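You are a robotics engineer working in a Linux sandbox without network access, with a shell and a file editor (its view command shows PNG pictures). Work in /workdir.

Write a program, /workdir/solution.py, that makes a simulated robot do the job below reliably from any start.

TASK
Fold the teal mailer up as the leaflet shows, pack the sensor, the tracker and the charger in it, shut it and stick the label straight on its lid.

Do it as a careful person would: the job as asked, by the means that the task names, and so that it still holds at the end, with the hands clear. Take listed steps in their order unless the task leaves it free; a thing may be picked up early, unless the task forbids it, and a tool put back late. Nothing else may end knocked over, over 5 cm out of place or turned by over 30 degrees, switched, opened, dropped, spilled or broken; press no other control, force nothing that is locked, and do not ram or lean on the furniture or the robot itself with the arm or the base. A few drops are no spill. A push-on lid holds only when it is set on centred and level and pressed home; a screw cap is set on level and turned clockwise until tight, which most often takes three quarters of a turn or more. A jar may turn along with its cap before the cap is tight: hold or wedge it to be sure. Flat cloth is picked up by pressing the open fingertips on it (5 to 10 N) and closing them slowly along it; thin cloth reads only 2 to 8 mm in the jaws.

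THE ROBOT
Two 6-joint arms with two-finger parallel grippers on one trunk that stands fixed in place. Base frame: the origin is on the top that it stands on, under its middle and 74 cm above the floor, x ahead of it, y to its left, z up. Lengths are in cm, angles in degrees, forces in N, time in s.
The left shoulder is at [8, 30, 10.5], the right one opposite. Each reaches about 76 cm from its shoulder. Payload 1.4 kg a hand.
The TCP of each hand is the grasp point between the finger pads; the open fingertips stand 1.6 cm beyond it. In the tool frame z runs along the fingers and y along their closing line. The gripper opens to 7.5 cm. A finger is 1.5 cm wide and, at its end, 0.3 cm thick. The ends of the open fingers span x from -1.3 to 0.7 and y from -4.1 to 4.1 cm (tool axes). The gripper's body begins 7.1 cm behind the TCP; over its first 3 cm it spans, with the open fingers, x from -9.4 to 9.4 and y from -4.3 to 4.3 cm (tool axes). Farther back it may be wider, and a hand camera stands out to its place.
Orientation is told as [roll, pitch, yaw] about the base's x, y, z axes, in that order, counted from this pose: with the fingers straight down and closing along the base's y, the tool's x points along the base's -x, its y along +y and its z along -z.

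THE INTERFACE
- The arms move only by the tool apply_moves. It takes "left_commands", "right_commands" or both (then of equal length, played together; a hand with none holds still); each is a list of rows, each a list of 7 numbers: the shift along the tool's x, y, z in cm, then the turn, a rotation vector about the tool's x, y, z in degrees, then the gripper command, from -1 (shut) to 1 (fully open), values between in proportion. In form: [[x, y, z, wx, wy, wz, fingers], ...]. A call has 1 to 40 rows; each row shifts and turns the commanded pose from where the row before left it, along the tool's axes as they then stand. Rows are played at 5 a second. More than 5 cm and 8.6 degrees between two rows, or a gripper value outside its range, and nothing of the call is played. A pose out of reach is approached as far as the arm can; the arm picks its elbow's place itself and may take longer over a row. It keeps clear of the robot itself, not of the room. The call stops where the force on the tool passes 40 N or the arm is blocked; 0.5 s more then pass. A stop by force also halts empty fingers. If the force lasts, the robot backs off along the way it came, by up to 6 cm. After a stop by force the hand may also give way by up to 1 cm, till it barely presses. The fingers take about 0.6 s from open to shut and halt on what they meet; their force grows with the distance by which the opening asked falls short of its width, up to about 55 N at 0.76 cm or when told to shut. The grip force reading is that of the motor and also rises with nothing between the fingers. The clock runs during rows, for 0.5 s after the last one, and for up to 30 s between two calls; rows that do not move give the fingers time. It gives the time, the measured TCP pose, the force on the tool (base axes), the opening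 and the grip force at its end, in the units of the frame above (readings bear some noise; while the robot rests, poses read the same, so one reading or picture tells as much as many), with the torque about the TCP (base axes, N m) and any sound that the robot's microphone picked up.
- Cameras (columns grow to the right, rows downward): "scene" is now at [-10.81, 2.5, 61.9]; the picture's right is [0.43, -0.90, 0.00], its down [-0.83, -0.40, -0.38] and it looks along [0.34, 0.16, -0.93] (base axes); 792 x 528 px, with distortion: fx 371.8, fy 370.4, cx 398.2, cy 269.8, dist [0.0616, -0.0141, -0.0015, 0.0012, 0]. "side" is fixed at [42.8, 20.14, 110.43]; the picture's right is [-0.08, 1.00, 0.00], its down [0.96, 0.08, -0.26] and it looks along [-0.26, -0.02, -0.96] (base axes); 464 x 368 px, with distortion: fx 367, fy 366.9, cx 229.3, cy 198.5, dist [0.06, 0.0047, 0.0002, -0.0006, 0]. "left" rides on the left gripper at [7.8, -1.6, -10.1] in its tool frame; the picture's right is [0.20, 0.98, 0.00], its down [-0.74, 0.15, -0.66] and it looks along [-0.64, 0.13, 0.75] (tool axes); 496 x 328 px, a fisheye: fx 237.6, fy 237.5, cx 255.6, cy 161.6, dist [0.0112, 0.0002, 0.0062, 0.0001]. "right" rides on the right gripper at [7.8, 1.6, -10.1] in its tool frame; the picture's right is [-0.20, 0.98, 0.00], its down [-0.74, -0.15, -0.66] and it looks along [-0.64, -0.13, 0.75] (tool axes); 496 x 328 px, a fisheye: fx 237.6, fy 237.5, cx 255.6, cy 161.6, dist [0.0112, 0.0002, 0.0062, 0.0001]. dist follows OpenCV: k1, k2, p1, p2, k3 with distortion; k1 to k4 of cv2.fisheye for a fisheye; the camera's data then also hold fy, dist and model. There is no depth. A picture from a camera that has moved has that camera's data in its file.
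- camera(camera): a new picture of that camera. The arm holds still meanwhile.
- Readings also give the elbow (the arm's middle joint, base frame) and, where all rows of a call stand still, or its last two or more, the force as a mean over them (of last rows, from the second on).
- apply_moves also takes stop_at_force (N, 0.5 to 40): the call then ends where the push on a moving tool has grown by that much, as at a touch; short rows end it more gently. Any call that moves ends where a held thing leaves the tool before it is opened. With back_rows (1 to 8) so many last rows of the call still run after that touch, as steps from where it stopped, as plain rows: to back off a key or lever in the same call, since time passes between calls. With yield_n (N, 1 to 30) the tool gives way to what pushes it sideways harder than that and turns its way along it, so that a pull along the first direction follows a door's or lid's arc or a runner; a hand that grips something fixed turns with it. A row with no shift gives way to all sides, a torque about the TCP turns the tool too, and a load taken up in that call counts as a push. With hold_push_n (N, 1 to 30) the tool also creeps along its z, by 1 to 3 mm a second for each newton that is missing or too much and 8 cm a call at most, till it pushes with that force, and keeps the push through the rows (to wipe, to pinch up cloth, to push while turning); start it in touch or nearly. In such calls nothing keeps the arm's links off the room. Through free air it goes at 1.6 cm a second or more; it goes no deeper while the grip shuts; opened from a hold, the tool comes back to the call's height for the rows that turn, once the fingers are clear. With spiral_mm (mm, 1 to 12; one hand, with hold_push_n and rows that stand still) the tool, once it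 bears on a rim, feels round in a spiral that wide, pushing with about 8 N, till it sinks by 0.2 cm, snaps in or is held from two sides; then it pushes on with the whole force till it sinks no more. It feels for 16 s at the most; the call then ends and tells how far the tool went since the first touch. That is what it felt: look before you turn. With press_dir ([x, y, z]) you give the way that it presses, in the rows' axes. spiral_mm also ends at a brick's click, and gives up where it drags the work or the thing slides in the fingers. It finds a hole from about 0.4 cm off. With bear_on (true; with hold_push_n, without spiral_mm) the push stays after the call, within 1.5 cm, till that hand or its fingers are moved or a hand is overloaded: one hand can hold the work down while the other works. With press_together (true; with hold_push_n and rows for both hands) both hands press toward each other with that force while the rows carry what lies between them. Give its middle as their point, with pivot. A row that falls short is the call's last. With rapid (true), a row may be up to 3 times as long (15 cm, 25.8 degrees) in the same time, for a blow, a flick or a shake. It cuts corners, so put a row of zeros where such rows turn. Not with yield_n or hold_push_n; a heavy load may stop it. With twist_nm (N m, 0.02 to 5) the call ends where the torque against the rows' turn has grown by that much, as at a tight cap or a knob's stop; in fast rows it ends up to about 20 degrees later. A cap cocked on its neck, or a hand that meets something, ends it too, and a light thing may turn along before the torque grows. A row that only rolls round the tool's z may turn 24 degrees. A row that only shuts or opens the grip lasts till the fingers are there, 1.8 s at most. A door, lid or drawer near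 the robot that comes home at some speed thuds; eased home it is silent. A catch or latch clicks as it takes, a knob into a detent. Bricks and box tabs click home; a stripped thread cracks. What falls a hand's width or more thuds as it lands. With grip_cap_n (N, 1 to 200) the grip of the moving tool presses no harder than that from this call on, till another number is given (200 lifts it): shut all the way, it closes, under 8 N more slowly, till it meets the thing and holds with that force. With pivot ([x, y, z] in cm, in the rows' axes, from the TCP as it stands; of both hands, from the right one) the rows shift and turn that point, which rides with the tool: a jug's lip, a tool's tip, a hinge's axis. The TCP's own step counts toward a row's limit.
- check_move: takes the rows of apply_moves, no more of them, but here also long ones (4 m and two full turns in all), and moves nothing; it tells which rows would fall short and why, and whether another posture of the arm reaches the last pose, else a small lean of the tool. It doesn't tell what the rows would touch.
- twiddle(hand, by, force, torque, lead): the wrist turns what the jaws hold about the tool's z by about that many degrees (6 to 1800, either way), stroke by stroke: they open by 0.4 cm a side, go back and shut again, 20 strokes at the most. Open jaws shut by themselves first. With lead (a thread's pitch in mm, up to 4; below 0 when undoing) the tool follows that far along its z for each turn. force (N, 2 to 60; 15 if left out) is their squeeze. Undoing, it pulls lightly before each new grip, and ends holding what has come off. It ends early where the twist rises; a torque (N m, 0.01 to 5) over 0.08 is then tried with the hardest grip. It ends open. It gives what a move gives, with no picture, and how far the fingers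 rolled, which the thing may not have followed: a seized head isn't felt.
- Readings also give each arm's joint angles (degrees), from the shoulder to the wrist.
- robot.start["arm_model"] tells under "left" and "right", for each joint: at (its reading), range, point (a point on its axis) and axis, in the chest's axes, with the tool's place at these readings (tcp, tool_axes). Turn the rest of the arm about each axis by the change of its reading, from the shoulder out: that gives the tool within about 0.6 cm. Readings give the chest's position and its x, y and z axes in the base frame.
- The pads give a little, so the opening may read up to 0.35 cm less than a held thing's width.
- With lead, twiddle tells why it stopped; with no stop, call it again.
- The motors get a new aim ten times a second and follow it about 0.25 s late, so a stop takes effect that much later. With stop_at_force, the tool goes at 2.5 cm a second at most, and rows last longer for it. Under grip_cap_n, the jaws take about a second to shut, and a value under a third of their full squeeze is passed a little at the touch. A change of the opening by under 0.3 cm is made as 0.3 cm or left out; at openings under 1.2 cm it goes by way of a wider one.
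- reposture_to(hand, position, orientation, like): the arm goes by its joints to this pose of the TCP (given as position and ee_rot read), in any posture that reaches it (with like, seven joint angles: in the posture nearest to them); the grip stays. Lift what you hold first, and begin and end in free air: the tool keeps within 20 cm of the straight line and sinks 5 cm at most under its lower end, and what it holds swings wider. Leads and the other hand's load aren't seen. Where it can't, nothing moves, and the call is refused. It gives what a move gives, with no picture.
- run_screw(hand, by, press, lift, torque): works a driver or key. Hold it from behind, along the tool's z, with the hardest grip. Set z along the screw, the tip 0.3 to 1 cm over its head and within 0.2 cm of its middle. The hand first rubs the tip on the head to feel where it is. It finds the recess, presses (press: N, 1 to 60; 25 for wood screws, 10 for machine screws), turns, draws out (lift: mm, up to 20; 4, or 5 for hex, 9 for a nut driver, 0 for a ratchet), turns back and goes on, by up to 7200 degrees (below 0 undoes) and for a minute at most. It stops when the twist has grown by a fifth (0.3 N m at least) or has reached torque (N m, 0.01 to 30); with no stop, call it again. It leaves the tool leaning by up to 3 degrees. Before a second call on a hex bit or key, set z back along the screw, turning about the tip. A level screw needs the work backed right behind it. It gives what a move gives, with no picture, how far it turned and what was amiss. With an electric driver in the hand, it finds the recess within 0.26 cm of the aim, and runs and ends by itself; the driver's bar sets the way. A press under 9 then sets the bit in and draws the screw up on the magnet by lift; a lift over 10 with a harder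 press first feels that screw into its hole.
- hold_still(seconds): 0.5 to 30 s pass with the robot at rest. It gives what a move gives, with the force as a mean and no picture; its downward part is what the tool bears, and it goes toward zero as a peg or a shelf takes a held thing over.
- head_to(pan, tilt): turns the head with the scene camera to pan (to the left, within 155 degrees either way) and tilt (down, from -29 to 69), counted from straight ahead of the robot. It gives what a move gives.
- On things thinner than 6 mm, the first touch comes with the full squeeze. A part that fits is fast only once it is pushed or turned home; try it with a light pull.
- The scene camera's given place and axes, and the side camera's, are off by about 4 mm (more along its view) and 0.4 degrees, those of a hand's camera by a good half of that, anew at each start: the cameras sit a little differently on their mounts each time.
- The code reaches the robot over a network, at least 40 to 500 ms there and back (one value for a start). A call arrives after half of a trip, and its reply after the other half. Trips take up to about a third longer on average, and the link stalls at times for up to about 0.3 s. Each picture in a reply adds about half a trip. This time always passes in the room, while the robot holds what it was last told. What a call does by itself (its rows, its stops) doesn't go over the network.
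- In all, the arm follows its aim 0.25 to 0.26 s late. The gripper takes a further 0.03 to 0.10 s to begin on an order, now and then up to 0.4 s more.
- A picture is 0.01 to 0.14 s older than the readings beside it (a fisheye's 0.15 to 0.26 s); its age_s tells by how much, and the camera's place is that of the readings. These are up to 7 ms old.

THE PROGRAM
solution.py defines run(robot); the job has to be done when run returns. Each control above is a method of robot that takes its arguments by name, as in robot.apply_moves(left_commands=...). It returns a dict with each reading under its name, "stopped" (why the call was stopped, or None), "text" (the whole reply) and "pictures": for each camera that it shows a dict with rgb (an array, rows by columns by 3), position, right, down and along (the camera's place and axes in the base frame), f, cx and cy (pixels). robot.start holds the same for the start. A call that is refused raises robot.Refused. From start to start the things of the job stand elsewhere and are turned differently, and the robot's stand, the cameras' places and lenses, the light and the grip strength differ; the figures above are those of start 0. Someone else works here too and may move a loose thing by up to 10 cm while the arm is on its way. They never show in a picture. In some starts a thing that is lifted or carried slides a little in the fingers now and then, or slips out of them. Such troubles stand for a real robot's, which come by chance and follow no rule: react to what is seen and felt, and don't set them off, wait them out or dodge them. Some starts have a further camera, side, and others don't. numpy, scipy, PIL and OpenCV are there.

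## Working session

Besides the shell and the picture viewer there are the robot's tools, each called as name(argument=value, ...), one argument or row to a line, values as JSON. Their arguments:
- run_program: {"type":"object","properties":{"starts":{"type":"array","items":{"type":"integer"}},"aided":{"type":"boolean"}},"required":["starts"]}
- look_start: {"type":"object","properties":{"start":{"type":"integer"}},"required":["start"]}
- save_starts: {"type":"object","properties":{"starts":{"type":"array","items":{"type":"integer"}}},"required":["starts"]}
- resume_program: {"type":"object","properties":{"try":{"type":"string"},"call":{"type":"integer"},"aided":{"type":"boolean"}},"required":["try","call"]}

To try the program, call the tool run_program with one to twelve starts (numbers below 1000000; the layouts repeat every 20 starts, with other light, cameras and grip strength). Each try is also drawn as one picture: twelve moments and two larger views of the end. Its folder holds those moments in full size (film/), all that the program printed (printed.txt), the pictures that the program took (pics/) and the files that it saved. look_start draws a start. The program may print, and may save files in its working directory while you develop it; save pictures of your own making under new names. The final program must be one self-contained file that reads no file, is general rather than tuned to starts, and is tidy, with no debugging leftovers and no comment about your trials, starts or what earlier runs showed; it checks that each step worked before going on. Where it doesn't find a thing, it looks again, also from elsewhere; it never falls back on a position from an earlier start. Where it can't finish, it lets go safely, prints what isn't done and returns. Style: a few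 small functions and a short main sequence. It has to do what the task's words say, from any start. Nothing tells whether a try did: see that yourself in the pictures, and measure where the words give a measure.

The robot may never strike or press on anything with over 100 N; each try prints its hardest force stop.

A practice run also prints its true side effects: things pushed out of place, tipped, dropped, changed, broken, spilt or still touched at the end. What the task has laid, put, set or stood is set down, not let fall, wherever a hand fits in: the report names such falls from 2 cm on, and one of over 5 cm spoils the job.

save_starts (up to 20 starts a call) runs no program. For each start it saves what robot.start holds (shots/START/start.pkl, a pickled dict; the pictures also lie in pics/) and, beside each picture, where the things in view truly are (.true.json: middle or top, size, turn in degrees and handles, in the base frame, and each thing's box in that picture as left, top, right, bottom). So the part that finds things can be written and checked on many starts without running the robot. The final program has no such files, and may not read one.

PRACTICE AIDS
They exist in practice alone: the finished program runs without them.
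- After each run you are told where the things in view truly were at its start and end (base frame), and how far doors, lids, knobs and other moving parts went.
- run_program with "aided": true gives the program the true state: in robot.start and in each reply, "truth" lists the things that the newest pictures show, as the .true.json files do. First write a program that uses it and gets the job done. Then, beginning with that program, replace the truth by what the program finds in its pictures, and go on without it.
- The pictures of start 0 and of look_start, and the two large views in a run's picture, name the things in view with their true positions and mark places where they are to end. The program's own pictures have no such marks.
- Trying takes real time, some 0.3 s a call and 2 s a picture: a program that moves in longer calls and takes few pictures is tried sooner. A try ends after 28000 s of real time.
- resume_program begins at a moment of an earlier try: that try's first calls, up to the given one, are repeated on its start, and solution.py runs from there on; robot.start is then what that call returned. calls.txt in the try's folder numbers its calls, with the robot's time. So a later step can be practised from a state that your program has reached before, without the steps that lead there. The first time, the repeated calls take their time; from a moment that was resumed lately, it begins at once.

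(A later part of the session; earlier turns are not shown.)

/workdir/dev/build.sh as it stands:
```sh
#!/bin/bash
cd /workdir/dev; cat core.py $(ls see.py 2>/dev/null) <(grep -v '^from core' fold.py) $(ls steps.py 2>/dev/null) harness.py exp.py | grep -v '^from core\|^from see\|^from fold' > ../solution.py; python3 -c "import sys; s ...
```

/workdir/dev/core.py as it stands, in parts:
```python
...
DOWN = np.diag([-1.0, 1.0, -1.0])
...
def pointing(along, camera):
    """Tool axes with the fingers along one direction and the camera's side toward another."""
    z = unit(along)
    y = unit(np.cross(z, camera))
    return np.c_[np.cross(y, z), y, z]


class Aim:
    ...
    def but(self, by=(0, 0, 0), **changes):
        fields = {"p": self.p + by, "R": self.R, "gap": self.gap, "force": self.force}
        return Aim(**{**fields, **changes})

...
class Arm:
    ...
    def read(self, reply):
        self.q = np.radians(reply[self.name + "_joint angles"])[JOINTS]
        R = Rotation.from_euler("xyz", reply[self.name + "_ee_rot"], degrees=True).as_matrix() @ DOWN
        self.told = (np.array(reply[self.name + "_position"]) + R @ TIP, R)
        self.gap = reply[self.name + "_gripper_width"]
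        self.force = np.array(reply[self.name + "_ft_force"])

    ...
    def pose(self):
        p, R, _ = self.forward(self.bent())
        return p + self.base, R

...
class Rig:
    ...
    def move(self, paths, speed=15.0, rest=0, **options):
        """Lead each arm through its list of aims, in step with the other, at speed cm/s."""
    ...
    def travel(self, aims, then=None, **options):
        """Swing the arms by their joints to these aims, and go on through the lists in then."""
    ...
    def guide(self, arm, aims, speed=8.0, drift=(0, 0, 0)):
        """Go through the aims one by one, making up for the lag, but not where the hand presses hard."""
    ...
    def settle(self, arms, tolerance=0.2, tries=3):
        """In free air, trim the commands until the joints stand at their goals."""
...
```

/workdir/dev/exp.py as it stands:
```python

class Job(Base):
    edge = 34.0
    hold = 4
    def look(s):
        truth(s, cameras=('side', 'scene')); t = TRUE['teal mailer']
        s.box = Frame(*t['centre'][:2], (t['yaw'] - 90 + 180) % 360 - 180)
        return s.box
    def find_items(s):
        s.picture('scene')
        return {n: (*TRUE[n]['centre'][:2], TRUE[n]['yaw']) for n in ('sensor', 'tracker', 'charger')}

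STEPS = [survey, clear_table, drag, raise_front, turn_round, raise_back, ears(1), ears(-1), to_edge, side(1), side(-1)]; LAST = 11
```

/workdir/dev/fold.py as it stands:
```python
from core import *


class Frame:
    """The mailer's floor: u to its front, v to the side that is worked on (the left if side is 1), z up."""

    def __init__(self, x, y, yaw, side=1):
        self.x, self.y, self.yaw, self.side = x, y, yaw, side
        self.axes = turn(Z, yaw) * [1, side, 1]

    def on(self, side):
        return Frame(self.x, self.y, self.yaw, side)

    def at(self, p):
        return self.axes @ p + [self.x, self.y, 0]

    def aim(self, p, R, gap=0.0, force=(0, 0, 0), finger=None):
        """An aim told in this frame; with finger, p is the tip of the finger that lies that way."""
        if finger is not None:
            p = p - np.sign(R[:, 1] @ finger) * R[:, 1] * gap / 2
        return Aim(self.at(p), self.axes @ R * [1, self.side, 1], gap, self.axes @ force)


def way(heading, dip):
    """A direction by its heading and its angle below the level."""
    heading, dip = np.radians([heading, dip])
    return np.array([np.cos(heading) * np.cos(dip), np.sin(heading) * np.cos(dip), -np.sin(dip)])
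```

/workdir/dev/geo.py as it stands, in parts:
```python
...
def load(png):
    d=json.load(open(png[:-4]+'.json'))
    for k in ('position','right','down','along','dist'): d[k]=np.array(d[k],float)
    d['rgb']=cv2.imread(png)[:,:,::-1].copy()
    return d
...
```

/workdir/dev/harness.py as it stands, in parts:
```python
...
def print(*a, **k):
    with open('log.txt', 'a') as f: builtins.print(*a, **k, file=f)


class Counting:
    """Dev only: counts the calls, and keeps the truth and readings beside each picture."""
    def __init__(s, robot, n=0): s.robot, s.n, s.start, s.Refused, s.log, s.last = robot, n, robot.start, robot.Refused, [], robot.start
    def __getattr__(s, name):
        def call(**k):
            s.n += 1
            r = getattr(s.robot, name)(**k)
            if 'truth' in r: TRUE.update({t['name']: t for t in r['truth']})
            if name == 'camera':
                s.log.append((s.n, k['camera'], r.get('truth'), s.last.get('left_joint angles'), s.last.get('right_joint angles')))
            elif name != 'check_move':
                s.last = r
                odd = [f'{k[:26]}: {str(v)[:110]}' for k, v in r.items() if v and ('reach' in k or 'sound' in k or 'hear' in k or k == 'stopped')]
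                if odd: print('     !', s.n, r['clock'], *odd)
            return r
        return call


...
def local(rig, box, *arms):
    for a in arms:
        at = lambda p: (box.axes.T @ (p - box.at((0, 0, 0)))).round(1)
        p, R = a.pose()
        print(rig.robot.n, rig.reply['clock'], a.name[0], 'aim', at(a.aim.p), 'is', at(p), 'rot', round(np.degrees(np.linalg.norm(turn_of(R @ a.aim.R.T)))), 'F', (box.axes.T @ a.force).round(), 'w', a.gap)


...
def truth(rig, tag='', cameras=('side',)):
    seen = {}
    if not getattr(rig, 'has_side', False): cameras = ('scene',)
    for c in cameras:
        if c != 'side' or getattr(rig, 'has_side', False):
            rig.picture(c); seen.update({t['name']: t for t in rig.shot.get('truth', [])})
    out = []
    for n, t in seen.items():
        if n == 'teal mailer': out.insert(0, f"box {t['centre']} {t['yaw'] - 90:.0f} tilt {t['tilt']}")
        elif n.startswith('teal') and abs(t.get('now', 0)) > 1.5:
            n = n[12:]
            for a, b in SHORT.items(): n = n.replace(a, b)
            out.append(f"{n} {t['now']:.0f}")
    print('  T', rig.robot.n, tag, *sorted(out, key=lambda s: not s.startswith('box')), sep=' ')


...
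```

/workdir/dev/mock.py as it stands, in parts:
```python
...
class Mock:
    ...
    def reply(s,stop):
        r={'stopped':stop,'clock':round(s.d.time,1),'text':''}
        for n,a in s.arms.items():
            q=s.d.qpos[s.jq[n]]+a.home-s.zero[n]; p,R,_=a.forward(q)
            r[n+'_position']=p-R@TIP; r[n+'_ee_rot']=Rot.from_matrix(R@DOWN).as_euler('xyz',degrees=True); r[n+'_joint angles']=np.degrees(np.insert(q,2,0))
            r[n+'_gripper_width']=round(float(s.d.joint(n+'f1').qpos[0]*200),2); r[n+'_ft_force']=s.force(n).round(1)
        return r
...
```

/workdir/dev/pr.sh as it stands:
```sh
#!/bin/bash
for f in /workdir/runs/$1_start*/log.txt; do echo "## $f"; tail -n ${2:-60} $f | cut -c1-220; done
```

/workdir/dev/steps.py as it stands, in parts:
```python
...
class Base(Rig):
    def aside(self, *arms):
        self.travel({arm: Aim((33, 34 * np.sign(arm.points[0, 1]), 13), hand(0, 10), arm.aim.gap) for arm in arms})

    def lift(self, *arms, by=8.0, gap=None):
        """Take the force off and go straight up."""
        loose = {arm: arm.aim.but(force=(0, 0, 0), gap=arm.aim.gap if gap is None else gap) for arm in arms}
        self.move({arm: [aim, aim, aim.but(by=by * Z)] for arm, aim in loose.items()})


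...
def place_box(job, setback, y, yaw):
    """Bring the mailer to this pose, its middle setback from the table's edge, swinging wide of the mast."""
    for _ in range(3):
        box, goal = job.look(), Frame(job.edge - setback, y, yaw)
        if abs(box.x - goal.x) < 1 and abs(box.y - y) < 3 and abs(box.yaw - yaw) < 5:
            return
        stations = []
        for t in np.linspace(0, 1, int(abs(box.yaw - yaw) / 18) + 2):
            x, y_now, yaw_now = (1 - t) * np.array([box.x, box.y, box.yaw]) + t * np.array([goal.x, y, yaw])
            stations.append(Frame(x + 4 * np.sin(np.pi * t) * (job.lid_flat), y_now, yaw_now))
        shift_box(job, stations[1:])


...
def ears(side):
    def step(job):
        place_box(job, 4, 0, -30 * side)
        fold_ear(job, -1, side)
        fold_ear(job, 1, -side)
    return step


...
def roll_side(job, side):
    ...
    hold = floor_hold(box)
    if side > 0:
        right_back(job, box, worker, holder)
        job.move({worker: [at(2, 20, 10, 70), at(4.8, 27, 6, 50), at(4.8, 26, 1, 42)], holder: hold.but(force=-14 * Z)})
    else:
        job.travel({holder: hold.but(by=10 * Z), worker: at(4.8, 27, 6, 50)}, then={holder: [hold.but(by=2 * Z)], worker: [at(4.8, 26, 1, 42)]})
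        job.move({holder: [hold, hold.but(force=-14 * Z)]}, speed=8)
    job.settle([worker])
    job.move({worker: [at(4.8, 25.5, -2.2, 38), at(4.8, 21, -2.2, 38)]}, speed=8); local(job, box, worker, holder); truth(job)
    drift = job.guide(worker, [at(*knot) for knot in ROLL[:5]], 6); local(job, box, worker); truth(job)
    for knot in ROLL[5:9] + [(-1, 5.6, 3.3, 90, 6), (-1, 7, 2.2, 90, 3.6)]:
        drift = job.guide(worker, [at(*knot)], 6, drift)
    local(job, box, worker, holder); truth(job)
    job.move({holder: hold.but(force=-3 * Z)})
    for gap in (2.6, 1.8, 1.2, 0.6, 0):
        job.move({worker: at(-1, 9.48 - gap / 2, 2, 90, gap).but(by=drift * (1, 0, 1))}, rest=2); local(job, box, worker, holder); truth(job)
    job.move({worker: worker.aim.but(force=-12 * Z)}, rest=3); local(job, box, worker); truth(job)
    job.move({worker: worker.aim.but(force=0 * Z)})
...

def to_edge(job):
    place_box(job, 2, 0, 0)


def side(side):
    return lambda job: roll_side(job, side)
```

View /workdir/runs/028_start11/film.png

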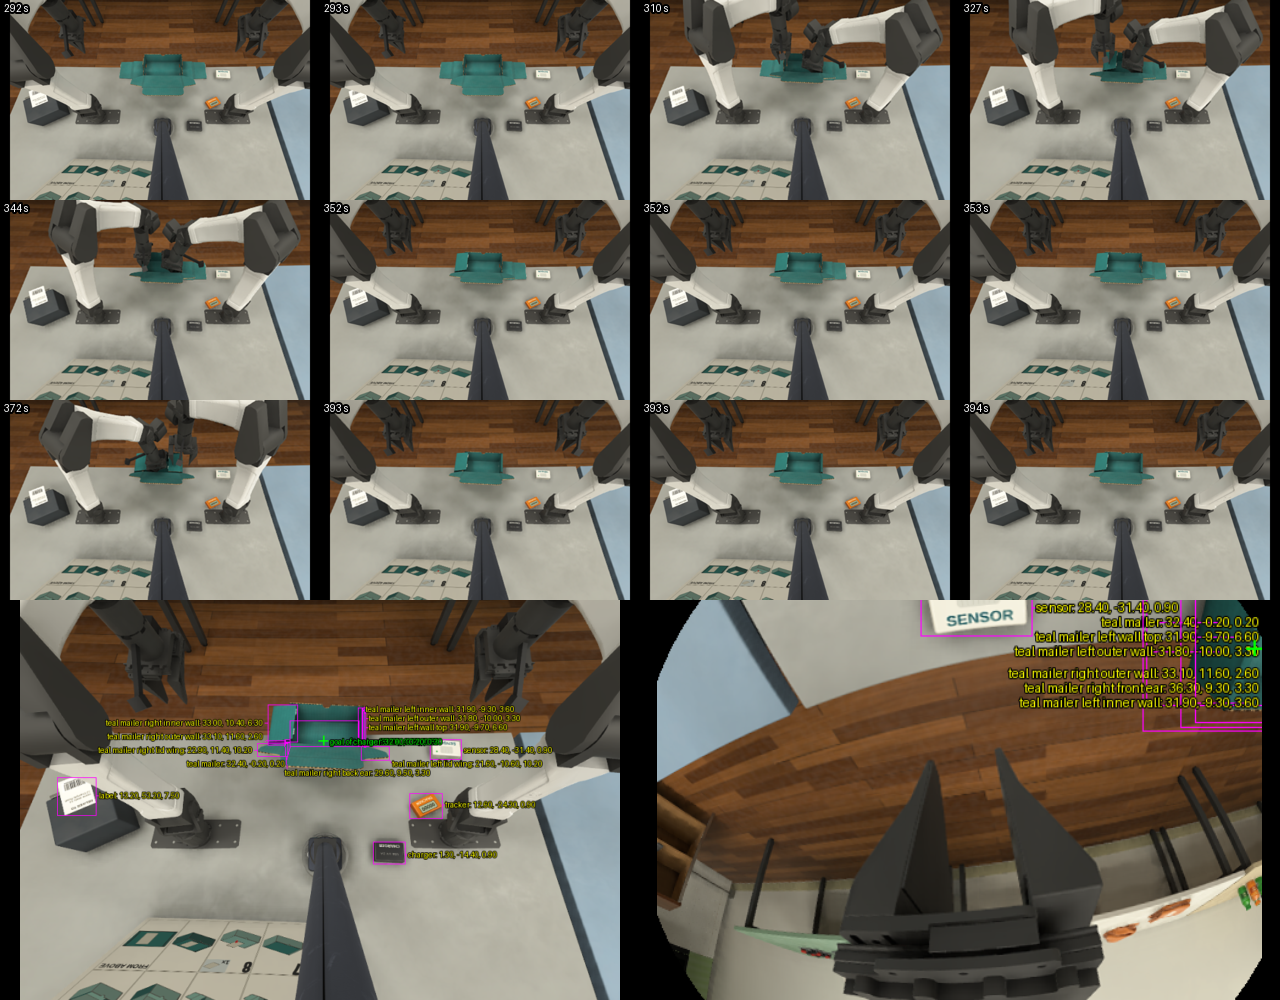

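```bash
cd /workdir; python3 -c "
import pickle
s=pickle.load(open('shots/11/start.pkl','rb')); print(list(s)); print(s['text'][:1500])"; grep -il "click\|sound\|thud" runs/*/printed.txt runs/*/calls.txt runs/*/log.txt; ls runs/028_start11/pics | tail -8; cat shots/11/pics/*scene*.true.json | python3 -c "
import json,sys
d=json.load(sys.stdin)
for t in (d if isinstance(d,list) else d.get('things',d)): print(t)" | cut -c1-330 | head -40
```

```text
['stopped', 'text', 'clock', 'left_position', 'left_ee_rot', 'left_ft_force', 'left_torque', 'left_gripper_width', 'left_gripper_force', 'left_joint angles', 'left_elbow', 'right_position', 'right_ee_rot', 'right_ft_force', 'right_torque', 'right_gripper_width', 'right_gripper_force', 'right_joint angles', 'right_elbow', 'chest position', 'chest axes', 'head pan, tilt', 'pictures', 'arm_model']
clock: 0.0
left_position: [39.46, 29.35, 11.76]
left_ee_rot: [-0.8, 1.2, 0.3]
left_ft_force: [-0.2, 0.3, -0.1]
left_torque: [-0.03, 0.02, 0.0]
left_gripper_width: 7.51
left_gripper_force: 0.1
left_joint angles: [0.5, 25.0, 0.0, 75.9, 80.3, 89.2, 0.8]
left_elbow: [19.21, 29.91, 34.4]
right_position: [39.81, -29.42, 12.13]
right_ee_rot: [0.9, 1.1, 1.2]
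right_ft_force: [0.4, 0.2, -0.6]
right_torque: [0.02, 0.03, 0.04]
right_gripper_width: 7.51
right_gripper_force: 0.1
right_joint angles: [0.6, 25.9, 0.0, 73.8, 81.5, 89.1, -0.6]
right_elbow: [19.5, -29.89, 34.31]
chest position: [-0.0, -0.01, 10.49]
chest axes: [[1.0, 0.0, 0.0], [0.0, 1.0, 0.0], [0.0, 0.0, 1.0]]
head pan, tilt: [19.0, 68.8]
309_side.json
309_side.png
311_side.json
311_side.png
317_side.json
317_side.png
318_scene.json
318_scene.png
{'name': 'teal mailer', 'centre': [25.8, 9.1, 0.2], 'size': [19.6, 11.3, 0.3], 'yaw': 92.0, 'tilt': 0, 'foot_top_z': [0.0, 0.3], 'box': [371, 173, 481, 247]}
{'name': 'sensor', 'centre': [24.7, -21.1, 0.9], 'size': [7.0, 4.5, 1.8], 'yaw': 88.0, 'tilt': 0, 'foot_top_z': [0.0, 1.8], 'box': [559, 239, 606, 274]}
{'name': 'teal mailer inside', 'top': [25.4, 9.1, 0.3], 'size': [15.2, 8.6], 'yaw': 92.0}
{'name': 'tracker', 'centre': [13.4, -19.8, 0.9], 'size': [6.2, 4.0, 1.7], 'yaw': 118.0, 'tilt': 0, 'foot_top_z': [0.0, 1.7], 'box': [542, 296, 587, 325]}
{'name': 'charger', 'centre': [1.3, -14.4, 0.9], 'size': [6.6, 4.4, 1.8], 'yaw': 87.0, 'tilt': 0, 'foot_top_z': [0.0, 1.8], 'box': [496, 347, 544, 388]}
{'name': 'label', 'centre': [13.2, 53.2, 7.5], 'size': [6.0, 8.5, 0.0], 'yaw': 119.0, 'tilt': 0, 'foot_top_z': [7.4, 7.6], 'box': [155, 153, 194, 198]}
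{'name': 'teal mailer right front ear', 'centre': [34.1, 21.3, 0.2], 'handles': [[33.7, 23.3, 0.2]], 'moves': 'turns', 'axis': [1.0, 0.03, 0.0], 'pivot': [34.4, 18.8, 0.2], 'now': -0.0, 'shut_open': [90.0, 0.0], 'box': [367, 148, 398, 174]}
{'name': 'teal mailer right inner wall', 'centre': [25.3, 29.0, 0.2], 'handles': [[25.2, 31.3, 0.2]], 'moves': 'turns', 'axis': [1.0, 0.03, 0.0], 'pivot': [25.3, 25.9, 0.2], 'now': 0.0, 'shut_open': [90.0, 0.0], 'box': [310, 160, 357, 210]}
{'name': 'teal mailer right wall top', 'centre': [25.4, 25.6, 0.2], 'moves': 'turns', 'axis': [1.0, 0.03, 0.0], 'pivot': [25.4, 25.2, 0.2], 'now': 0.0, 'shut_open': [90.0, 0.0], 'box': [338, 166, 360, 211]}
{'name': 'teal mailer right outer wall', 'centre': [25.5, 22.1, 0.2], 'moves': 'turns', 'axis': [1.0, 0.03, 0.0], 'pivot': [25.6, 18.9, 0.2], 'now': -0.0, 'shut_open': [90.0, 0.0], 'box': [340, 165, 389, 220]}
{'name': 'teal mailer front wall', 'centre': [34.6, 9.3, 0.2], 'moves': 'turns', 'axis': [0.03, -1.0, 0.0], 'pivot': [31.5, 9.3, 0.2], 'now': -0.0, 'shut_open': [90.0, 0.0], 'box': [390, 150, 487, 197]}
{'name': 'teal mailer left inner wall', 'centre': [26.4, -10.8, 0.2], 'handles': [[26.5, -13.1, 0.2]], 'moves': 'turns', 'axis': [-1.0, -0.03, 0.0], 'pivot': [26.3, -7.7, 0.2], 'now': 0.0, 'shut_open': [90.0, 0.0], 'box': [504, 207, 547, 263]}
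{'name': 'teal mailer right back ear', 'centre': [16.8, 20.8, 0.2], 'handles': [[17.2, 22.8, 0.2]], 'moves': 'turns', 'axis': [1.0, 0.03, 0.0], 'pivot': [16.7, 18.3, 0.2], 'now': 0.0, 'shut_open': [90.0, 0.0], 'box': [340, 215, 372, 247]}
{'name': 'teal mailer left wall top', 'centre': [26.3, -7.4, 0.2], 'moves': 'turns', 'axis': [-1.0, -0.03, 0.0], 'pivot': [26.3, -7.0, 0.2], 'now': 0.0, 'shut_open': [90.0, 0.0], 'box': [501, 206, 515, 255]}
{'name': 'teal mailer left front ear', 'centre': [34.8, -2.6, 0.2], 'handles': [[34.5, -4.6, 0.2]], 'moves': 'turns', 'axis': [-1.0, -0.03, 0.0], 'pivot': [35.0, -0.1, 0.2], 'now': -0.0, 'shut_open': [90.0, 0.0], 'box': [480, 173, 510, 202]}
{'name': 'teal mailer left outer wall', 'centre': [26.2, -3.9, 0.2], 'moves': 'turns', 'axis': [-1.0, -0.03, 0.0], 'pivot': [26.1, -0.7, 0.2], 'now': -0.0, 'shut_open': [90.0, 0.0], 'box': [468, 197, 513, 256]}
```

```bash
cd /workdir/dev
python3 - <<'E'
s=open('harness.py').read()
s=s.replace("""if v and ('reach' in k or 'sound' in k or 'hear' in k or k == 'stopped')]""","""if k not in USUAL and not k.startswith(('left_', 'right_')) and v]
                odd += [l[:100] for l in r['text'].split('\\n') if 'click' in l or 'thud' in l]""")
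s=s.replace("class Counting:","USUAL = ('text', 'clock', 'chest position', 'chest axes', 'head pan, tilt', 'pictures', 'truth')\n\n\nclass Counting:")
open('harness.py','w').write(s)
s=open('exp.py').read()
s=s[:s.index('STEPS =')]+'''
def probe(job):
    box, worker = job.look().on(-1), job.right
    def at(u, v, z, dip, gap=0.0):
        return box.aim((u, v, z), pointing(way(-90, dip), -X), gap, finger=-Y)
    top = box.aim((0, 9.35, 6.85), pointing(way(-90, 85), (-1, -1, 0)))
    job.travel({worker: top.but(by=5 * Z)})
    job.move({worker: top.but(by=1.2 * Z)}, rest=2); job.settle([worker]); local(job, box, worker); truth(job)
    for f in (2, 6, 10, 14, 18):
        job.move({worker: top.but(force=-f * Z)}, rest=2); local(job, box, worker); truth(job)
    job.lift(worker); job.aside(worker); truth(job, cameras=('side', 'scene'))
    box, worker = job.look().on(1), job.left
    job.travel({worker: at(-1, 6, 12, 90, 7.5)})
    drift = job.guide(worker, [at(-1, 6, 8, 90, 7.5), at(-1, 5.5, 4.5, 90, 7.5), at(-1, 7, 3.5, 90, 3.6)]); local(job, box, worker); truth(job)
    job.move({worker: at(-1, 8.8, 3.5, 90, 1.3).but(by=drift * (1, 0, 1))}, rest=2); local(job, box, worker); truth(job)
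    for cap in (4, 7, 10):
        job.move({worker: at(-1, 9.48, 3.5, 90, 0).but(by=drift * (1, 0, 1))}, rest=5, grip_cap_n=cap); local(job, box, worker); truth(job)
        for f in (10, 20):
            job.move({worker: at(-1, 9.48, 2.5, 90, 0).but(by=drift * (1, 0, 1), force=-f * Z)}, rest=2); local(job, box, worker); truth(job); print(job.reply['left_gripper_force'])
        job.move({worker: at(-1, 8.7, 2.5, 90, 1.5).but(by=drift * (1, 0, 1))}, rest=2)
        job.move({worker: at(-1, 8.7, 3.5, 90, 1.5).but(by=drift * (1, 0, 1))}, rest=2); local(job, box, worker); truth(job)
    job.move({worker: at(-1, 8, 3.5, 90, 3).but(by=drift * (1, 0, 1))}, rest=2); local(job, box, worker); truth(job)
    job.lift(worker); truth(job)

STEPS = [survey, clear_table, drag, raise_front, turn_round, raise_back, ears(1), ears(-1), to_edge, side(1), side(-1), probe]; LAST = 12
'''
open('exp.py','w').write(s)
E
./build.sh
```

```text
(no output)
```

resume_program(
  try="028_start11",
  call=278,
  aided=true,
)

```text
start 11: the program ran to its end; ended at 450 s after 61 calls; force stops 0; side effects: none; picture: runs/029_start11/film.png
truly, at the start (base frame, cm): teal mailer middle [25.8, 9.1, 0.2], turned 92.0 degrees; sensor middle [24.7, -21.1, 0.9], turned 88.0 degrees; teal mailer inside top [25.4, 9.1, 0.3], turned 92.0 degrees; tracker middle [13.4, -19.8, 0.9], turned 118.0 degrees; charger middle [1.3, -14.4, 0.9], turned 87.0 degrees; label middle [13.2, 53.2, 7.5], turned 119.0 degrees; teal mailer right front ear middle [34.1, 21.3, 0.2], turned to -0.0 degrees (shut 90.0, open 0.0); teal mailer right inner wall middle [25.3, 29.0, 0.2], turned to 0.0 degrees (shut 90.0, open 0.0); teal mailer right wall top middle [25.4, 25.6, 0.2], turned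 to 0.0 degrees (shut 90.0, open 0.0); teal mailer right outer wall middle [25.5, 22.1, 0.2], turned to -0.0 degrees (shut 90.0, open 0.0); teal mailer front wall middle [34.6, 9.3, 0.2], turned to -0.0 degrees (shut 90.0, open 0.0); teal mailer left inner wall middle [26.4, -10.8, 0.2], turned to 0.0 degrees (shut 90.0, open 0.0); teal mailer right back ear middle [16.8, 20.8, 0.2], turned to 0.0 degrees (shut 90.0, open 0.0); teal mailer left wall top middle [26.3, -7.4, 0.2], turned to 0.0 degrees (shut 90.0, open 0.0); teal mailer left front ear middle [34.8, -2.6, 0.2], turned to -0.0 degrees (shut 90.0, open 0.0); teal mailer left outer wall middle [26.2, -3.9, 0.2], turned to -0.0 degrees (shut 90.0, open 0.0)
truly, at the end (base frame, cm): teal mailer middle [31.9, -7.2, 0.2], turned 86.0 degrees; sensor middle [28.4, -31.4, 0.9], turned 85.0 degrees; teal mailer inside top [31.5, -7.1, 0.3], turned 86.0 degrees; tracker middle [12.6, -24.3, 0.9], turned 115.0 degrees; charger middle [1.3, -14.4, 0.9], turned 87.0 degrees; label middle [13.2, 53.2, 7.5], turned 119.0 degrees; teal mailer right inner wall middle [33.2, 9.2, 4.8], turned to 64.2 degrees (shut 90.0, open 0.0); teal mailer right wall top middle [33.1, 9.1, 1.6], turned to 17.9 degrees (shut 90.0, open 0.0); teal mailer right back ear middle [28.9, 3.1, 3.6], turned to 78.7 degrees (shut 90.0, open 0.0); teal mailer right front ear middle [36.1, 2.5, 3.4], turned to 79.8 degrees (shut 90.0, open 0.0); teal mailer right outer wall middle [32.9, 5.7, 0.8], turned to 11.5 degrees (shut 90.0, open 0.0); teal mailer right lid wing middle [21.5, 4.7, 9.6], turned to 0.1 degrees (shut 90.0, open 0.0); teal mailer left wall top middle [30.8, -21.0, 5.2], turned to 50.1 degrees (shut 90.0, open 0.0); teal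 mailer left inner wall middle [31.0, -18.1, 6.6], turned to 61.7 degrees (shut 90.0, open 0.0); teal mailer left outer wall middle [30.9, -19.0, 2.5], turned to 48.8 degrees (shut 90.0, open 0.0); teal mailer back wall middle [25.7, -6.7, 3.3], turned to 79.4 degrees (shut 90.0, open 0.0)
truly, parts that move: teal mailer right front ear turns from 90 (shut) to 0 (open) degrees: -0 at the start, -0 to 90.2 on the way, 79.8 at the end; teal mailer right inner wall turns from 90 (shut) to 0 (open) degrees: 0 at the start, 0 to 111.1 on the way, 64.2 at the end; teal mailer right wall top turns from 90 (shut) to 0 (open) degrees: 0 at the start, 0 to 98.9 on the way, 17.9 at the end; teal mailer right outer wall turns from 90 (shut) to 0 (open) degrees: -0 at the start, -0.1 to 90.4 on the way, 11.5 at the end; teal mailer front wall turns from 90 (shut) to 0 (open) degrees: -0 at the start, -0 to 92.3 on the way, 85 at the end; teal mailer left inner wall turns from 90 (shut) to 0 (open) degrees: 0 at the start, -0.1 to 110.1 on the way, 61.7 at the end; teal mailer right back ear turns from 90 (shut) to 0 (open) degrees: 0 at the start, 0 to 90.7 on the way, 78.7 at the end; teal mailer left wall top turns from 90 (shut) to 0 (open) degrees: 0 at the start, -0.1 to 98.7 on the way, 50.1 at the end
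```

```bash
cd /workdir/dev; ./pr.sh 029 90 | sed 's/ back 8[0-9]//; s/ front 8[0-9]//; s/ tilt 0//'
```

```text
## /workdir/runs/029_start11/log.txt
resumed /workdir/runs/028_start11/ck_11.mark
  T 280  box [32.4, -0.2, 0.2] -3 +top 55 +inner 64 +outer 50 -top 69 +be 89 -outer 90 +fe 83 -fe 90
     ! 281 398.0 right joints allow a turn : [40.0, -200.0]
     ! 282 399.4 right joints allow a turn : [40.0, -200.0]
     ! 283 400.4 right joints allow a turn : [40.0, -200.0]
283 400.4 r aim [0.  9.4 8. ] is [-0.   9.3  7.9] rot 0 F [1. 0. 2.] w 0.0
  T 284  box [32.4, -0.2, 0.2] -3 -top 69 -inner 109 -outer 90 -be 90 -fe 90 lid -44
     ! 285 401.8 right joints allow a turn : [40.0, -200.0]
285 401.8 r aim [0.  9.4 6.8] is [-0.1  9.6  6.5] rot 1 F [ 1. -0.  3.] w 0.0
  T 286  box [32.4, -0.2, 0.2] -3 -top 69 -inner 109 -outer 90 -be 90 -fe 90 lid -44 +be 89
     ! 287 403.1 right joints allow a turn : [40.0, -200.0]
287 403.1 r aim [0.  9.4 6.8] is [-0.1  9.7  6.4] rot 1 F [-1.  1.  8.] w 0.0
  T 288  box [32.4, -0.2, 0.2] -3 -top 70 -inner 109 -outer 90 -be 90 -fe 90 lid -44 +be 89
     ! 289 404.5 right joints allow a turn : [40.0, -200.0]
289 404.5 r aim [0.  9.4 6.8] is [-0.1  9.7  6.4] rot 1 F [ 1.  0. 11.] w 0.0
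  T 290  box [32.4, -0.2, 0.2] -3 -top 70 -inner 109 -outer 90 -be 90 -fe 90 lid -44 +be 89
     ! 291 405.9 right joints allow a turn : [40.0, -200.0]
291 405.9 r aim [0.  9.4 6.8] is [-0.1  9.7  6.3] rot 1 F [ 1.  1. 14.] w 0.0
  T 292  box [32.4, -0.2, 0.2] -3 -top 70 -inner 109 -outer 90 -be 90 -fe 90 lid -44 +be 89
     ! 293 407.3 right joints allow a turn : [40.0, -200.0]
293 407.3 r aim [0.  9.4 6.8] is [-0.1  9.7  6.3] rot 1 F [ 2. -1. 20.] w 0.0
  T 294  box [32.4, -0.2, 0.2] -3 -top 70 -inner 109 -outer 90 -be 90 -fe 90 lid -44 +be 89
     ! 295 409.2 right joints allow a turn : [40.0, -200.0]
     ! 296 412.4 right joints allow a turn : [140.0, -110.0]
  T 298  box [32.4, -0.2, 0.2] -3 +top 55 +inner 64 +outer 50 -top 70 +be 89 -outer 90 +fe 83 -fe 90
  T 300  box [32.4, -0.2, 0.2] -3 +top 55 +inner 64 +outer 50 -top 70 +be 89 -outer 90 +fe 83 -fe 90
     ! 301 415.9 left joints allow a turn a: [160.0, -80.0]
     ! 302 417.1 left joints allow a turn a: [160.0, -80.0]
     ! 303 418.3 left joints allow a turn a: [150.0, -90.0]
     ! 304 419.6 left joints allow a turn a: [160.0, -80.0]
304 419.6 l aim [-0.3  9.2  3.4] is [-1.   9.   3.7] rot 2 F [0. 2. 4.] w 3.6
  T 305  box [31.7, -3.7, 1.6] -8 tilt 9 +inner 66 +be 74 +outer 24 +top 60 +fe 80 lid -44 -inner 109
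     ! 306 421.5 left joints allow a turn a: [150.0, -90.0]
306 421.5 l aim [-0.3  9.5  3.3] is [-0.6  9.4  3.4] rot 2 F [ 1. -1.  1.] w 1.31
  T 307  box [31.7, -6.0, 0.2] -7 +inner 58 +top 48 +outer 2 +be 79 +fe 80 -top 50 lid -44
     ! 308 423.9 left joints allow a turn a: [150.0, -90.0]
308 423.9 l aim [-0.3  9.5  3.3] is [-0.5  9.3  3.4] rot 2 F [ 3. -2.  2.] w 0.29
  T 309  box [32.3, -7.4, 0.2] -4 +inner 50 +top 42 +be 79 +fe 80 -top 50 -inner 62
     ! 310 425.3 left joints allow a turn a: [150.0, -90.0]
310 425.3 l aim [-0.3  9.5  2.3] is [-0.6  9.6  1.4] rot 3 F [-0.  1. 10.] w 0.31
  T 311  box [32.3, -7.3, 0.2] -4 +inner 81 +top 12 +be 79 +fe 80 -top 50 -inner 62
7.6
     ! 312 426.6 left joints allow a turn a: [150.0, -90.0]
312 426.6 l aim [-0.3  9.5  2.3] is [-0.6  9.6  0.2] rot 3 F [ 1. -1. 15.] w 0.29
  T 313  box [32.3, -7.3, 0.2] -4 +inner 90 +top 4 +be 79 +fe 80 -top 50 -inner 62
6.8
     ! 314 428.0 left joints allow a turn a: [150.0, -90.0]
     ! 315 429.2 left joints allow a turn a: [150.0, -90.0]
315 429.2 l aim [-0.3  9.5  3.3] is [-0.4  9.5  2.9] rot 2 F [-1.  1. -3.] w 1.49
  T 316  box [32.3, -7.3, 0.2] -5 +inner 63 +top 22 +outer 12 +be 79 +fe 80 -top 50 -inner 62
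     ! 317 431.6 left joints allow a turn a: [150.0, -90.0]
317 431.6 l aim [-0.3  9.5  3.3] is [-0.4  9.5  3. ] rot 2 F [-0.  1.  0.] w 0.29
  T 318  box [32.3, -7.1, 0.2] -4 +inner 58 +top 22 +outer 12 +be 79 +fe 80 -top 50 -inner 62
     ! 319 433.2 left joints allow a turn a: [150.0, -90.0]
319 433.2 l aim [-0.3  9.5  2.3] is [-0.5  9.6  1.3] rot 3 F [ 0.  0. 10.] w 0.29
  T 320  box [32.1, -7.2, 0.2] -4 +inner 79 +top 13 +be 79 +fe 80 -top 50 -inner 62
9.2
     ! 321 434.6 left joints allow a turn a: [150.0, -90.0]
321 434.6 l aim [-0.3  9.5  2.3] is [-0.5  9.7  0.2] rot 3 F [ 1. -1. 13.] w 0.29
  T 322  box [32.1, -7.2, 0.2] -5 +inner 92 +be 79 +fe 80 -top 50 -inner 62
10.3
     ! 323 435.9 left joints allow a turn a: [150.0, -90.0]
     ! 324 437.2 left joints allow a turn a: [150.0, -90.0]
324 437.2 l aim [-0.3  9.5  3.3] is [-0.3  9.5  3. ] rot 2 F [ 0.  1. -3.] w 1.49
  T 325  box [32.0, -7.3, 0.2] -5 +inner 64 +top 19 +outer 12 +be 79 +fe 80 -top 50 back 79 -inner 62
     ! 326 439.6 left joints allow a turn a: [150.0, -90.0]
326 439.6 l aim [-0.3  9.5  3.3] is [-0.4  9.6  3. ] rot 2 F [-1.  0. -0.] w 0.25
  T 327  box [32.1, -7.0, 0.2] -4 +inner 61 +top 19 +outer 12 +be 79 +fe 80 -top 50 back 79 -inner 62
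     ! 328 441.7 left joints allow a turn a: [150.0, -90.0]
328 441.7 l aim [-0.3  9.5  2.3] is [-0.5  9.7  1.3] rot 3 F [1. 1. 9.] w 0.27
  T 329  box [31.9, -7.1, 0.2] -4 +inner 84 +top 9 +be 79 +fe 80 -top 50 back 79 -inner 62
9.9
     ! 330 443.1 left joints allow a turn a: [150.0, -90.0]
330 443.1 l aim [-0.3  9.5  2.3] is [-0.5  9.7  0.2] rot 3 F [ 2. -0. 13.] w 0.29
  T 331  box [31.9, -7.1, 0.2] -4 +inner 92 +be 79 +fe 80 -top 50 back 79 -inner 62
10.0
     ! 332 444.4 left joints allow a turn a: [150.0, -90.0]
     ! 333 445.6 left joints allow a turn a: [150.0, -90.0]
333 445.6 l aim [-0.3  9.5  3.3] is [-0.3  9.5  3. ] rot 2 F [ 0.  1. -2.] w 1.48
  T 334  box [31.9, -7.2, 0.2] -4 +inner 64 +top 18 +outer 12 +be 79 +fe 80 -top 50 back 79 -inner 62
     ! 335 447.0 left joints allow a turn a: [150.0, -90.0]
335 447.0 l aim [-0.3  9.5  3.3] is [-0.4  9.6  3. ] rot 2 F [ 2. -1. -1.] w 2.99
  T 336  box [31.9, -7.2, 0.2] -4 +inner 64 +top 18 +outer 12 +be 79 +fe 80 -top 50 back 79 -inner 62
     ! 337 448.8 left joints allow a turn a: [20.0, -90.0]
  T 338  box [31.9, -7.2, 0.2] -4 +inner 64 +top 18 +be 79 +fe 80 +outer 12 -top 50 -inner 62 -outer 49 back 79
== 12 probe call 339 t 450.0 cpu 1
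```

```bash
cd /workdir/dev; python3 - <<'E'
s=open('harness.py').read()
s=s.replace("not k.startswith(('left_', 'right_'))","not k.startswith(('left_', 'right_')) and 'allow' not in k")
s=s.replace("""        elif n.startswith('teal') and""","""        elif getattr(rig, 'only', None) and not any(w in n for w in rig.only): continue
        elif n.startswith('teal') and""")
open('harness.py','w').write(s)
s=open('steps.py').read()
a=s.index("    local(job, box, worker, holder); truth(job)\n    job.move({holder: hold.but(force=-3 * Z)})"); b=s.index('def to_edge')
s=s[:a]+'''    job.move({holder: hold.but(force=-8 * Z)})
    job.drift = drift * (1, 0, 1)
    job.move({worker: at(-1, 8.85, 4.2, 90, 1.3).but(by=job.drift)}, speed=3, rest=2); local(job, box, worker, holder); truth(job)


'''+s[b:]
s=s.replace("at(4.8, 21, -2.2, 38)]}, speed=8); local(job, box, worker, holder); truth(job)","at(4.8, 21, -2.2, 38)]}, speed=8)").replace("ROLL[:5]], 6); local(job, box, worker); truth(job)","ROLL[:5]], 6)")
open('steps.py','w').write(s)
s=open('exp.py').read()
s=s[:s.index('def probe')]+'''
def probe(job):
    box, worker, holder = job.box.on(1), job.left, job.right
    job.only = ('wall top', 'inner wall', 'outer')
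    def at(v, z, gap, dip=90, force=(0, 0, 0)):
        return box.aim((-1, v, z), pointing(way(-90, dip), -X), gap, force).but(by=job.drift)
    for cap in (5, 9, 14):
        job.move({worker: at(9.5, 4.2, 0)}, rest=5, grip_cap_n=cap); local(job, box, worker); truth(job)
        for f in (12, 20, 28):
            try: job.move({worker: at(9.5, 3.2, 0, force=-f * Z)}, rest=2)
            except Stuck: break
            local(job, box, worker); truth(job); print(job.reply['left_gripper_force'])
            if worker.pose()[0][2] < 2.2: break
        job.move({worker: worker.aim.but(force=0 * Z, p=worker.pose()[0])}, rest=1)
        job.move({worker: worker.aim.but(gap=1.4)}, rest=2)
        job.move({worker: at(9.5, 4.2, 1.4)}, rest=2); local(job, box, worker); truth(job)
    job.move({worker: at(9.5, 4.2, 3)}, rest=2); local(job, box, worker); truth(job)

STEPS = [survey, clear_table, drag, raise_front, turn_round, raise_back, ears(1), ears(-1), to_edge, side(1), probe]; LAST = 12
'''
open('exp.py','w').write(s)
E
./build.sh
```

```text
(no output)
```

resume_program(
  try="024_start11",
  call=184,
  aided=true,
)

```text
start 11: the program ran to its end; ended at 368 s after 69 calls; force stops 0; side effects: kit mailer is still touched; picture: runs/030_start11/film.png
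truly, at the start (base frame, cm): teal mailer middle [25.8, 9.1, 0.2], turned 92.0 degrees; sensor middle [24.7, -21.1, 0.9], turned 88.0 degrees; teal mailer inside top [25.4, 9.1, 0.3], turned 92.0 degrees; tracker middle [13.4, -19.8, 0.9], turned 118.0 degrees; charger middle [1.3, -14.4, 0.9], turned 87.0 degrees; label middle [13.2, 53.2, 7.5], turned 119.0 degrees; teal mailer right front ear middle [34.1, 21.3, 0.2], turned to -0.0 degrees (shut 90.0, open 0.0); teal mailer right inner wall middle [25.3, 29.0, 0.2], turned to 0.0 degrees (shut 90.0, open 0.0); teal mailer right wall top middle [25.4, 25.6, 0.2], turned to 0.0 degrees (shut 90.0, open 0.0); teal mailer right outer wall middle [25.5, 22.1, 0.2], turned to -0.0 degrees (shut 90.0, open 0.0); teal mailer front wall middle [34.6, 9.3, 0.2], turned to -0.0 degrees (shut 90.0, open 0.0); teal mailer left inner wall middle [26.4, -10.8, 0.2], turned to 0.0 degrees (shut 90.0, open 0.0); teal mailer right back ear middle [16.8, 20.8, 0.2], turned to 0.0 degrees (shut 90.0, open 0.0); teal mailer left wall top middle [26.3, -7.4, 0.2], turned to 0.0 degrees (shut 90.0, open 0.0); teal mailer left front ear middle [34.8, -2.6, 0.2], turned to -0.0 degrees (shut 90.0, open 0.0); teal mailer left outer wall middle [26.2, -3.9, 0.2], turned to -0.0 degrees (shut 90.0, open 0.0)
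truly, at the end (base frame, cm): teal mailer middle [32.3, -0.5, 0.2], turned 87.0 degrees; sensor middle [28.4, -31.4, 0.9], turned 85.0 degrees; teal mailer inside top [31.9, -0.5, 0.3], turned 87.0 degrees; tracker middle [12.6, -24.3, 0.9], turned 115.0 degrees; charger middle [1.3, -14.4, 0.9], turned 87.0 degrees; label middle [13.2, 53.2, 7.5], turned 119.0 degrees; teal mailer right wall top middle [32.7, 9.0, 6.4], turned to 91.4 degrees (shut 90.0, open 0.0); teal mailer right inner wall middle [32.7, 8.6, 3.3], turned to 87.9 degrees (shut 90.0, open 0.0); teal mailer right outer wall middle [32.7, 9.3, 3.3], turned to 89.5 degrees (shut 90.0, open 0.0); teal mailer right back ear middle [29.5, 9.2, 3.2], turned to 89.5 degrees (shut 90.0, open 0.0); teal mailer left back ear middle [28.6, -9.7, 3.2], turned to 92.5 degrees (shut 90.0, open 0.0); teal mailer right front ear middle [36.0, 8.9, 3.2], turned to 89.5 degrees (shut 90.0, open 0.0); teal mailer left front ear middle [35.0, -10.4, 3.2], turned to 84.6 degrees (shut 90.0, open 0.0); teal mailer left outer wall middle [31.6, -13.5, 0.2], turned to 0.3 degrees (shut 90.0, open 0.0); teal mailer back wall middle [26.5, -0.2, 3.3], turned to 88.2 degrees (shut 90.0, open 0.0); teal mailer front wall middle [38.0, -0.8, 3.3], turned to 88.4 degrees (shut 90.0, open 0.0)
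truly, parts that move: teal mailer right front ear turns from 90 (shut) to 0 (open) degrees: -0 at the start, -0 to 90.1 on the way, 89.5 at the end; teal mailer right inner wall turns from 90 (shut) to 0 (open) degrees: 0 at the start, 0 to 111.3 on the way, 87.9 at the end; teal mailer right wall top turns from 90 (shut) to 0 (open) degrees: 0 at the start, 0 to 98.8 on the way, 91.4 at the end; teal mailer right outer wall turns from 90 (shut) to 0 (open) degrees: -0 at the start, -0 to 90.4 on the way, 89.5 at the end; teal mailer front wall turns from 90 (shut) to 0 (open) degrees: -0 at the start, -0 to 92.3 on the way, 88.4 at the end; teal mailer left inner wall turns from 90 (shut) to 0 (open) degrees: 0 at the start, 0 to 0 on the way, -0 at the end; teal mailer right back ear turns from 90 (shut) to 0 (open) degrees: 0 at the start, 0 to 90.9 on the way, 89.5 at the end; teal mailer left wall top turns from 90 (shut) to 0 (open) degrees: 0 at the start, 0 to 0 on the way, -0 at the end
```

```bash
cd /workdir/dev; ./pr.sh 030 90 | sed 's/ back 8[0-9]//; s/ front 8[0-9]//; s/ tilt 0//'
```

```text
## /workdir/runs/030_start11/log.txt
resumed /workdir/runs/024_start11/ck_9.mark
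  T 186  box [31.9, -0.4, 0.2] -1 -fe 85 -be 93
     ? IK left 0.6 [32. 27. 76. 81. 86. 31.]
  T 195  box [32.3, -0.6, 0.2] -4 -be 93 -fe 85 +be 88 front 92 +fe 81
     ! 213 333.2 stopped: stopped in row 6 (left hand): the held thing left the tool; the commanded pose is now the measured one stopped in row 6 (left han: the held thing left the tool; the commanded pose is now the mea
214 334.0 l aim [-0.2  9.5  4.9] is [-0.6  9.1  3.9] rot 2 F [-1. -1. -1.] w 1.44
214 334.0 r aim [-0.5 -4.5  0.3] is [-0.9 -5.4  0.3] rot 2 F [-4. -6. 10.] w 4.03
  T 215  box [32.3, -0.6, 0.2] -3 +top 73 +inner 99 +be 89 +outer 89 -be 93 +fe 89 -fe 85
== 10 <lambda> call 216 t 335.2 cpu 0
217 337.2 l aim [-0.2  9.5  4.9] is [-0.7  9.3  4.3] rot 2 F [-2. -0.  1.] w 0.94
  T 218  box [32.3, -0.6, 0.2] -3 +top 69 +inner 111 +outer 90
     ! 219 339.3 heard: click, click heard: click, click
219 339.3 l aim [-0.2  9.5  3.9] is [-0.6  9.3  2.5] rot 2 F [ 0. -2.  9.] w 0.97
  T 220  box [32.3, -0.6, 0.2] -3 +inner 98 +outer 90 +top 83
5.4
221 340.7 l aim [-0.2  9.5  3.9] is [-0.6  9.3  1.1] rot 3 F [ 0. -1.  9.] w 0.99
  T 222  box [32.3, -0.6, 0.2] -3 +outer 90 +inner 97 +top 84
6.1
225 344.6 l aim [-0.2  9.5  4.9] is [-0.6  9.3  4.4] rot 2 F [-1. -1. -2.] w 1.37
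  T 226  box [32.3, -0.5, 0.2] -3 +top 84 +inner 96 +outer 90
227 347.0 l aim [-0.2  9.5  4.9] is [-0.6  9.3  4.4] rot 2 F [0. 0. 1.] w 0.92
  T 228  box [32.3, -0.5, 0.2] -3 +top 84 +inner 97 +outer 90
229 348.6 l aim [-0.2  9.5  3.9] is [-0.5  9.3  4.3] rot 2 F [ 3. -2. 22.] w 0.92
  T 230  box [32.3, -0.5, 0.2] -3 +top 84 +inner 97 +outer 90
27.9
231 349.9 l aim [-0.2  9.5  3.9] is [-0.6  9.4  4.1] rot 2 F [ 0.  0. 27.] w 0.92
  T 232  box [32.3, -0.5, 0.2] -3 +top 84 +inner 97 +outer 90
27.6
233 351.3 l aim [-0.2  9.5  3.9] is [-0.7  9.4  3.8] rot 3 F [ 2. -3. 33.] w 0.92
  T 234  box [32.3, -0.5, 0.2] -3 +top 84 +inner 96 +outer 90
28.4
237 355.5 l aim [-0.2  9.5  4.9] is [-0.6  9.2  4.7] rot 2 F [-6.  3. -2.] w 1.4
  T 238  box [32.3, -0.5, 0.2] -3 +top 84 +inner 95 +outer 90
239 357.6 l aim [-0.2  9.5  4.9] is [-0.6  9.4  4.8] rot 2 F [-7.  4. -1.] w 0.94
  T 240  box [32.3, -0.5, 0.2] -3 +top 84 +inner 96 +outer 90
241 359.0 l aim [-0.2  9.5  3.9] is [-0.5  9.4  4.5] rot 2 F [ 1. -2. 21.] w 0.95
  T 242  box [32.3, -0.5, 0.2] -3 +top 84 +inner 96 +outer 90
16.9
243 360.4 l aim [-0.2  9.5  3.9] is [-0.5  9.3  3.3] rot 2 F [ 1.  0. 20.] w 0.95
  T 244  box [32.3, -0.5, 0.2] -3 +top 90 +inner 90 +outer 90
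17.5
245 361.7 l aim [-0.2  9.5  3.9] is [-0.5  9.4  1.7] rot 3 F [ 2. -1. 21.] w 0.95
  T 246  box [32.3, -0.5, 0.2] -3 +inner 87 +outer 90 +top 93
17.5
249 365.5 l aim [-0.2  9.5  4.9] is [-0.7  9.3  4.3] rot 2 F [-1. -0. -3.] w 1.4
  T 250  box [32.3, -0.5, 0.2] -3 +top 91 +inner 88 +outer 90
251 367.1 l aim [-0.2  9.5  4.9] is [-0.6  9.3  4.3] rot 2 F [-0. -1. -4.] w 3.01
  T 252  box [32.3, -0.5, 0.2] -3 +top 91 +inner 88 +outer 90
== 11 probe call 253 t 368.3 cpu 0
```

```bash
cd /workdir/dev
python3 - <<'E'
s=open('steps.py').read()
a=s.index("    job.move({holder: hold.but(force=-8 * Z)})"); b=s.index('def to_edge')
s=s[:a]+'''    job.move({holder: hold.but(force=-6 * Z)})
    grip = at(-1, 8.85, 4.2, 90, 1.3).but(by=drift * (1, 0, 1))
    job.move({worker: grip}, speed=3, rest=2)
    job.heard = ""
    job.move({worker: grip.but(gap=0)}, rest=5, grip_cap_n=7); local(job, box, worker); truth(job)
    job.move({worker: grip.but(by=-0.5 * Z, gap=0, force=-13 * Z)}, rest=1); local(job, box, worker); truth(job); print(job.reply[worker.name + '_gripper_force'])
    job.move({worker: grip.but(by=-1.5 * Z, gap=0, force=-22 * Z)}, rest=2, grip_cap_n=13); local(job, box, worker); truth(job); print(job.reply[worker.name + '_gripper_force'])
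    job.move({worker: grip.but(p=worker.pose()[0], gap=0)}, grip_cap_n=200)
    job.lift(worker, gap=3)
    job.lift(holder)
    job.aside(worker, holder)
    truth(job, cameras=('side', 'scene'))


def face_robot(job):
    place_box(job, 6, 0, -180)


'''+s[b:]
s=s.replace("""        box, goal = job.look(), Frame(job.edge - setback, y, yaw)
""","""        box, goal = job.look(), Frame(job.edge - setback, y, yaw)
        yaw = box.yaw + (yaw - box.yaw + 200) % 360 - 200
""")
open('steps.py','w').write(s)
s=open('exp.py').read()
s=s[:s.index('def probe')]+'''
STEPS = [survey, clear_table, drag, raise_front, turn_round, raise_back, ears(1), ears(-1), to_edge, side(1), side(-1), face_robot]; LAST = 12
'''
open('exp.py','w').write(s)
s=open('harness.py').read()
s=s.replace("""                odd += [l[:100] for l in r['text'].split('\\n') if 'click' in l or 'thud' in l]\n""","").replace("and 'allow' not in k","and 'allow' not in k and not k.startswith('stopped in')").replace("str(v)[:110]","str(v)[:70]")
open('harness.py','w').write(s)
E
./build.sh
```

```text
(no output)
```

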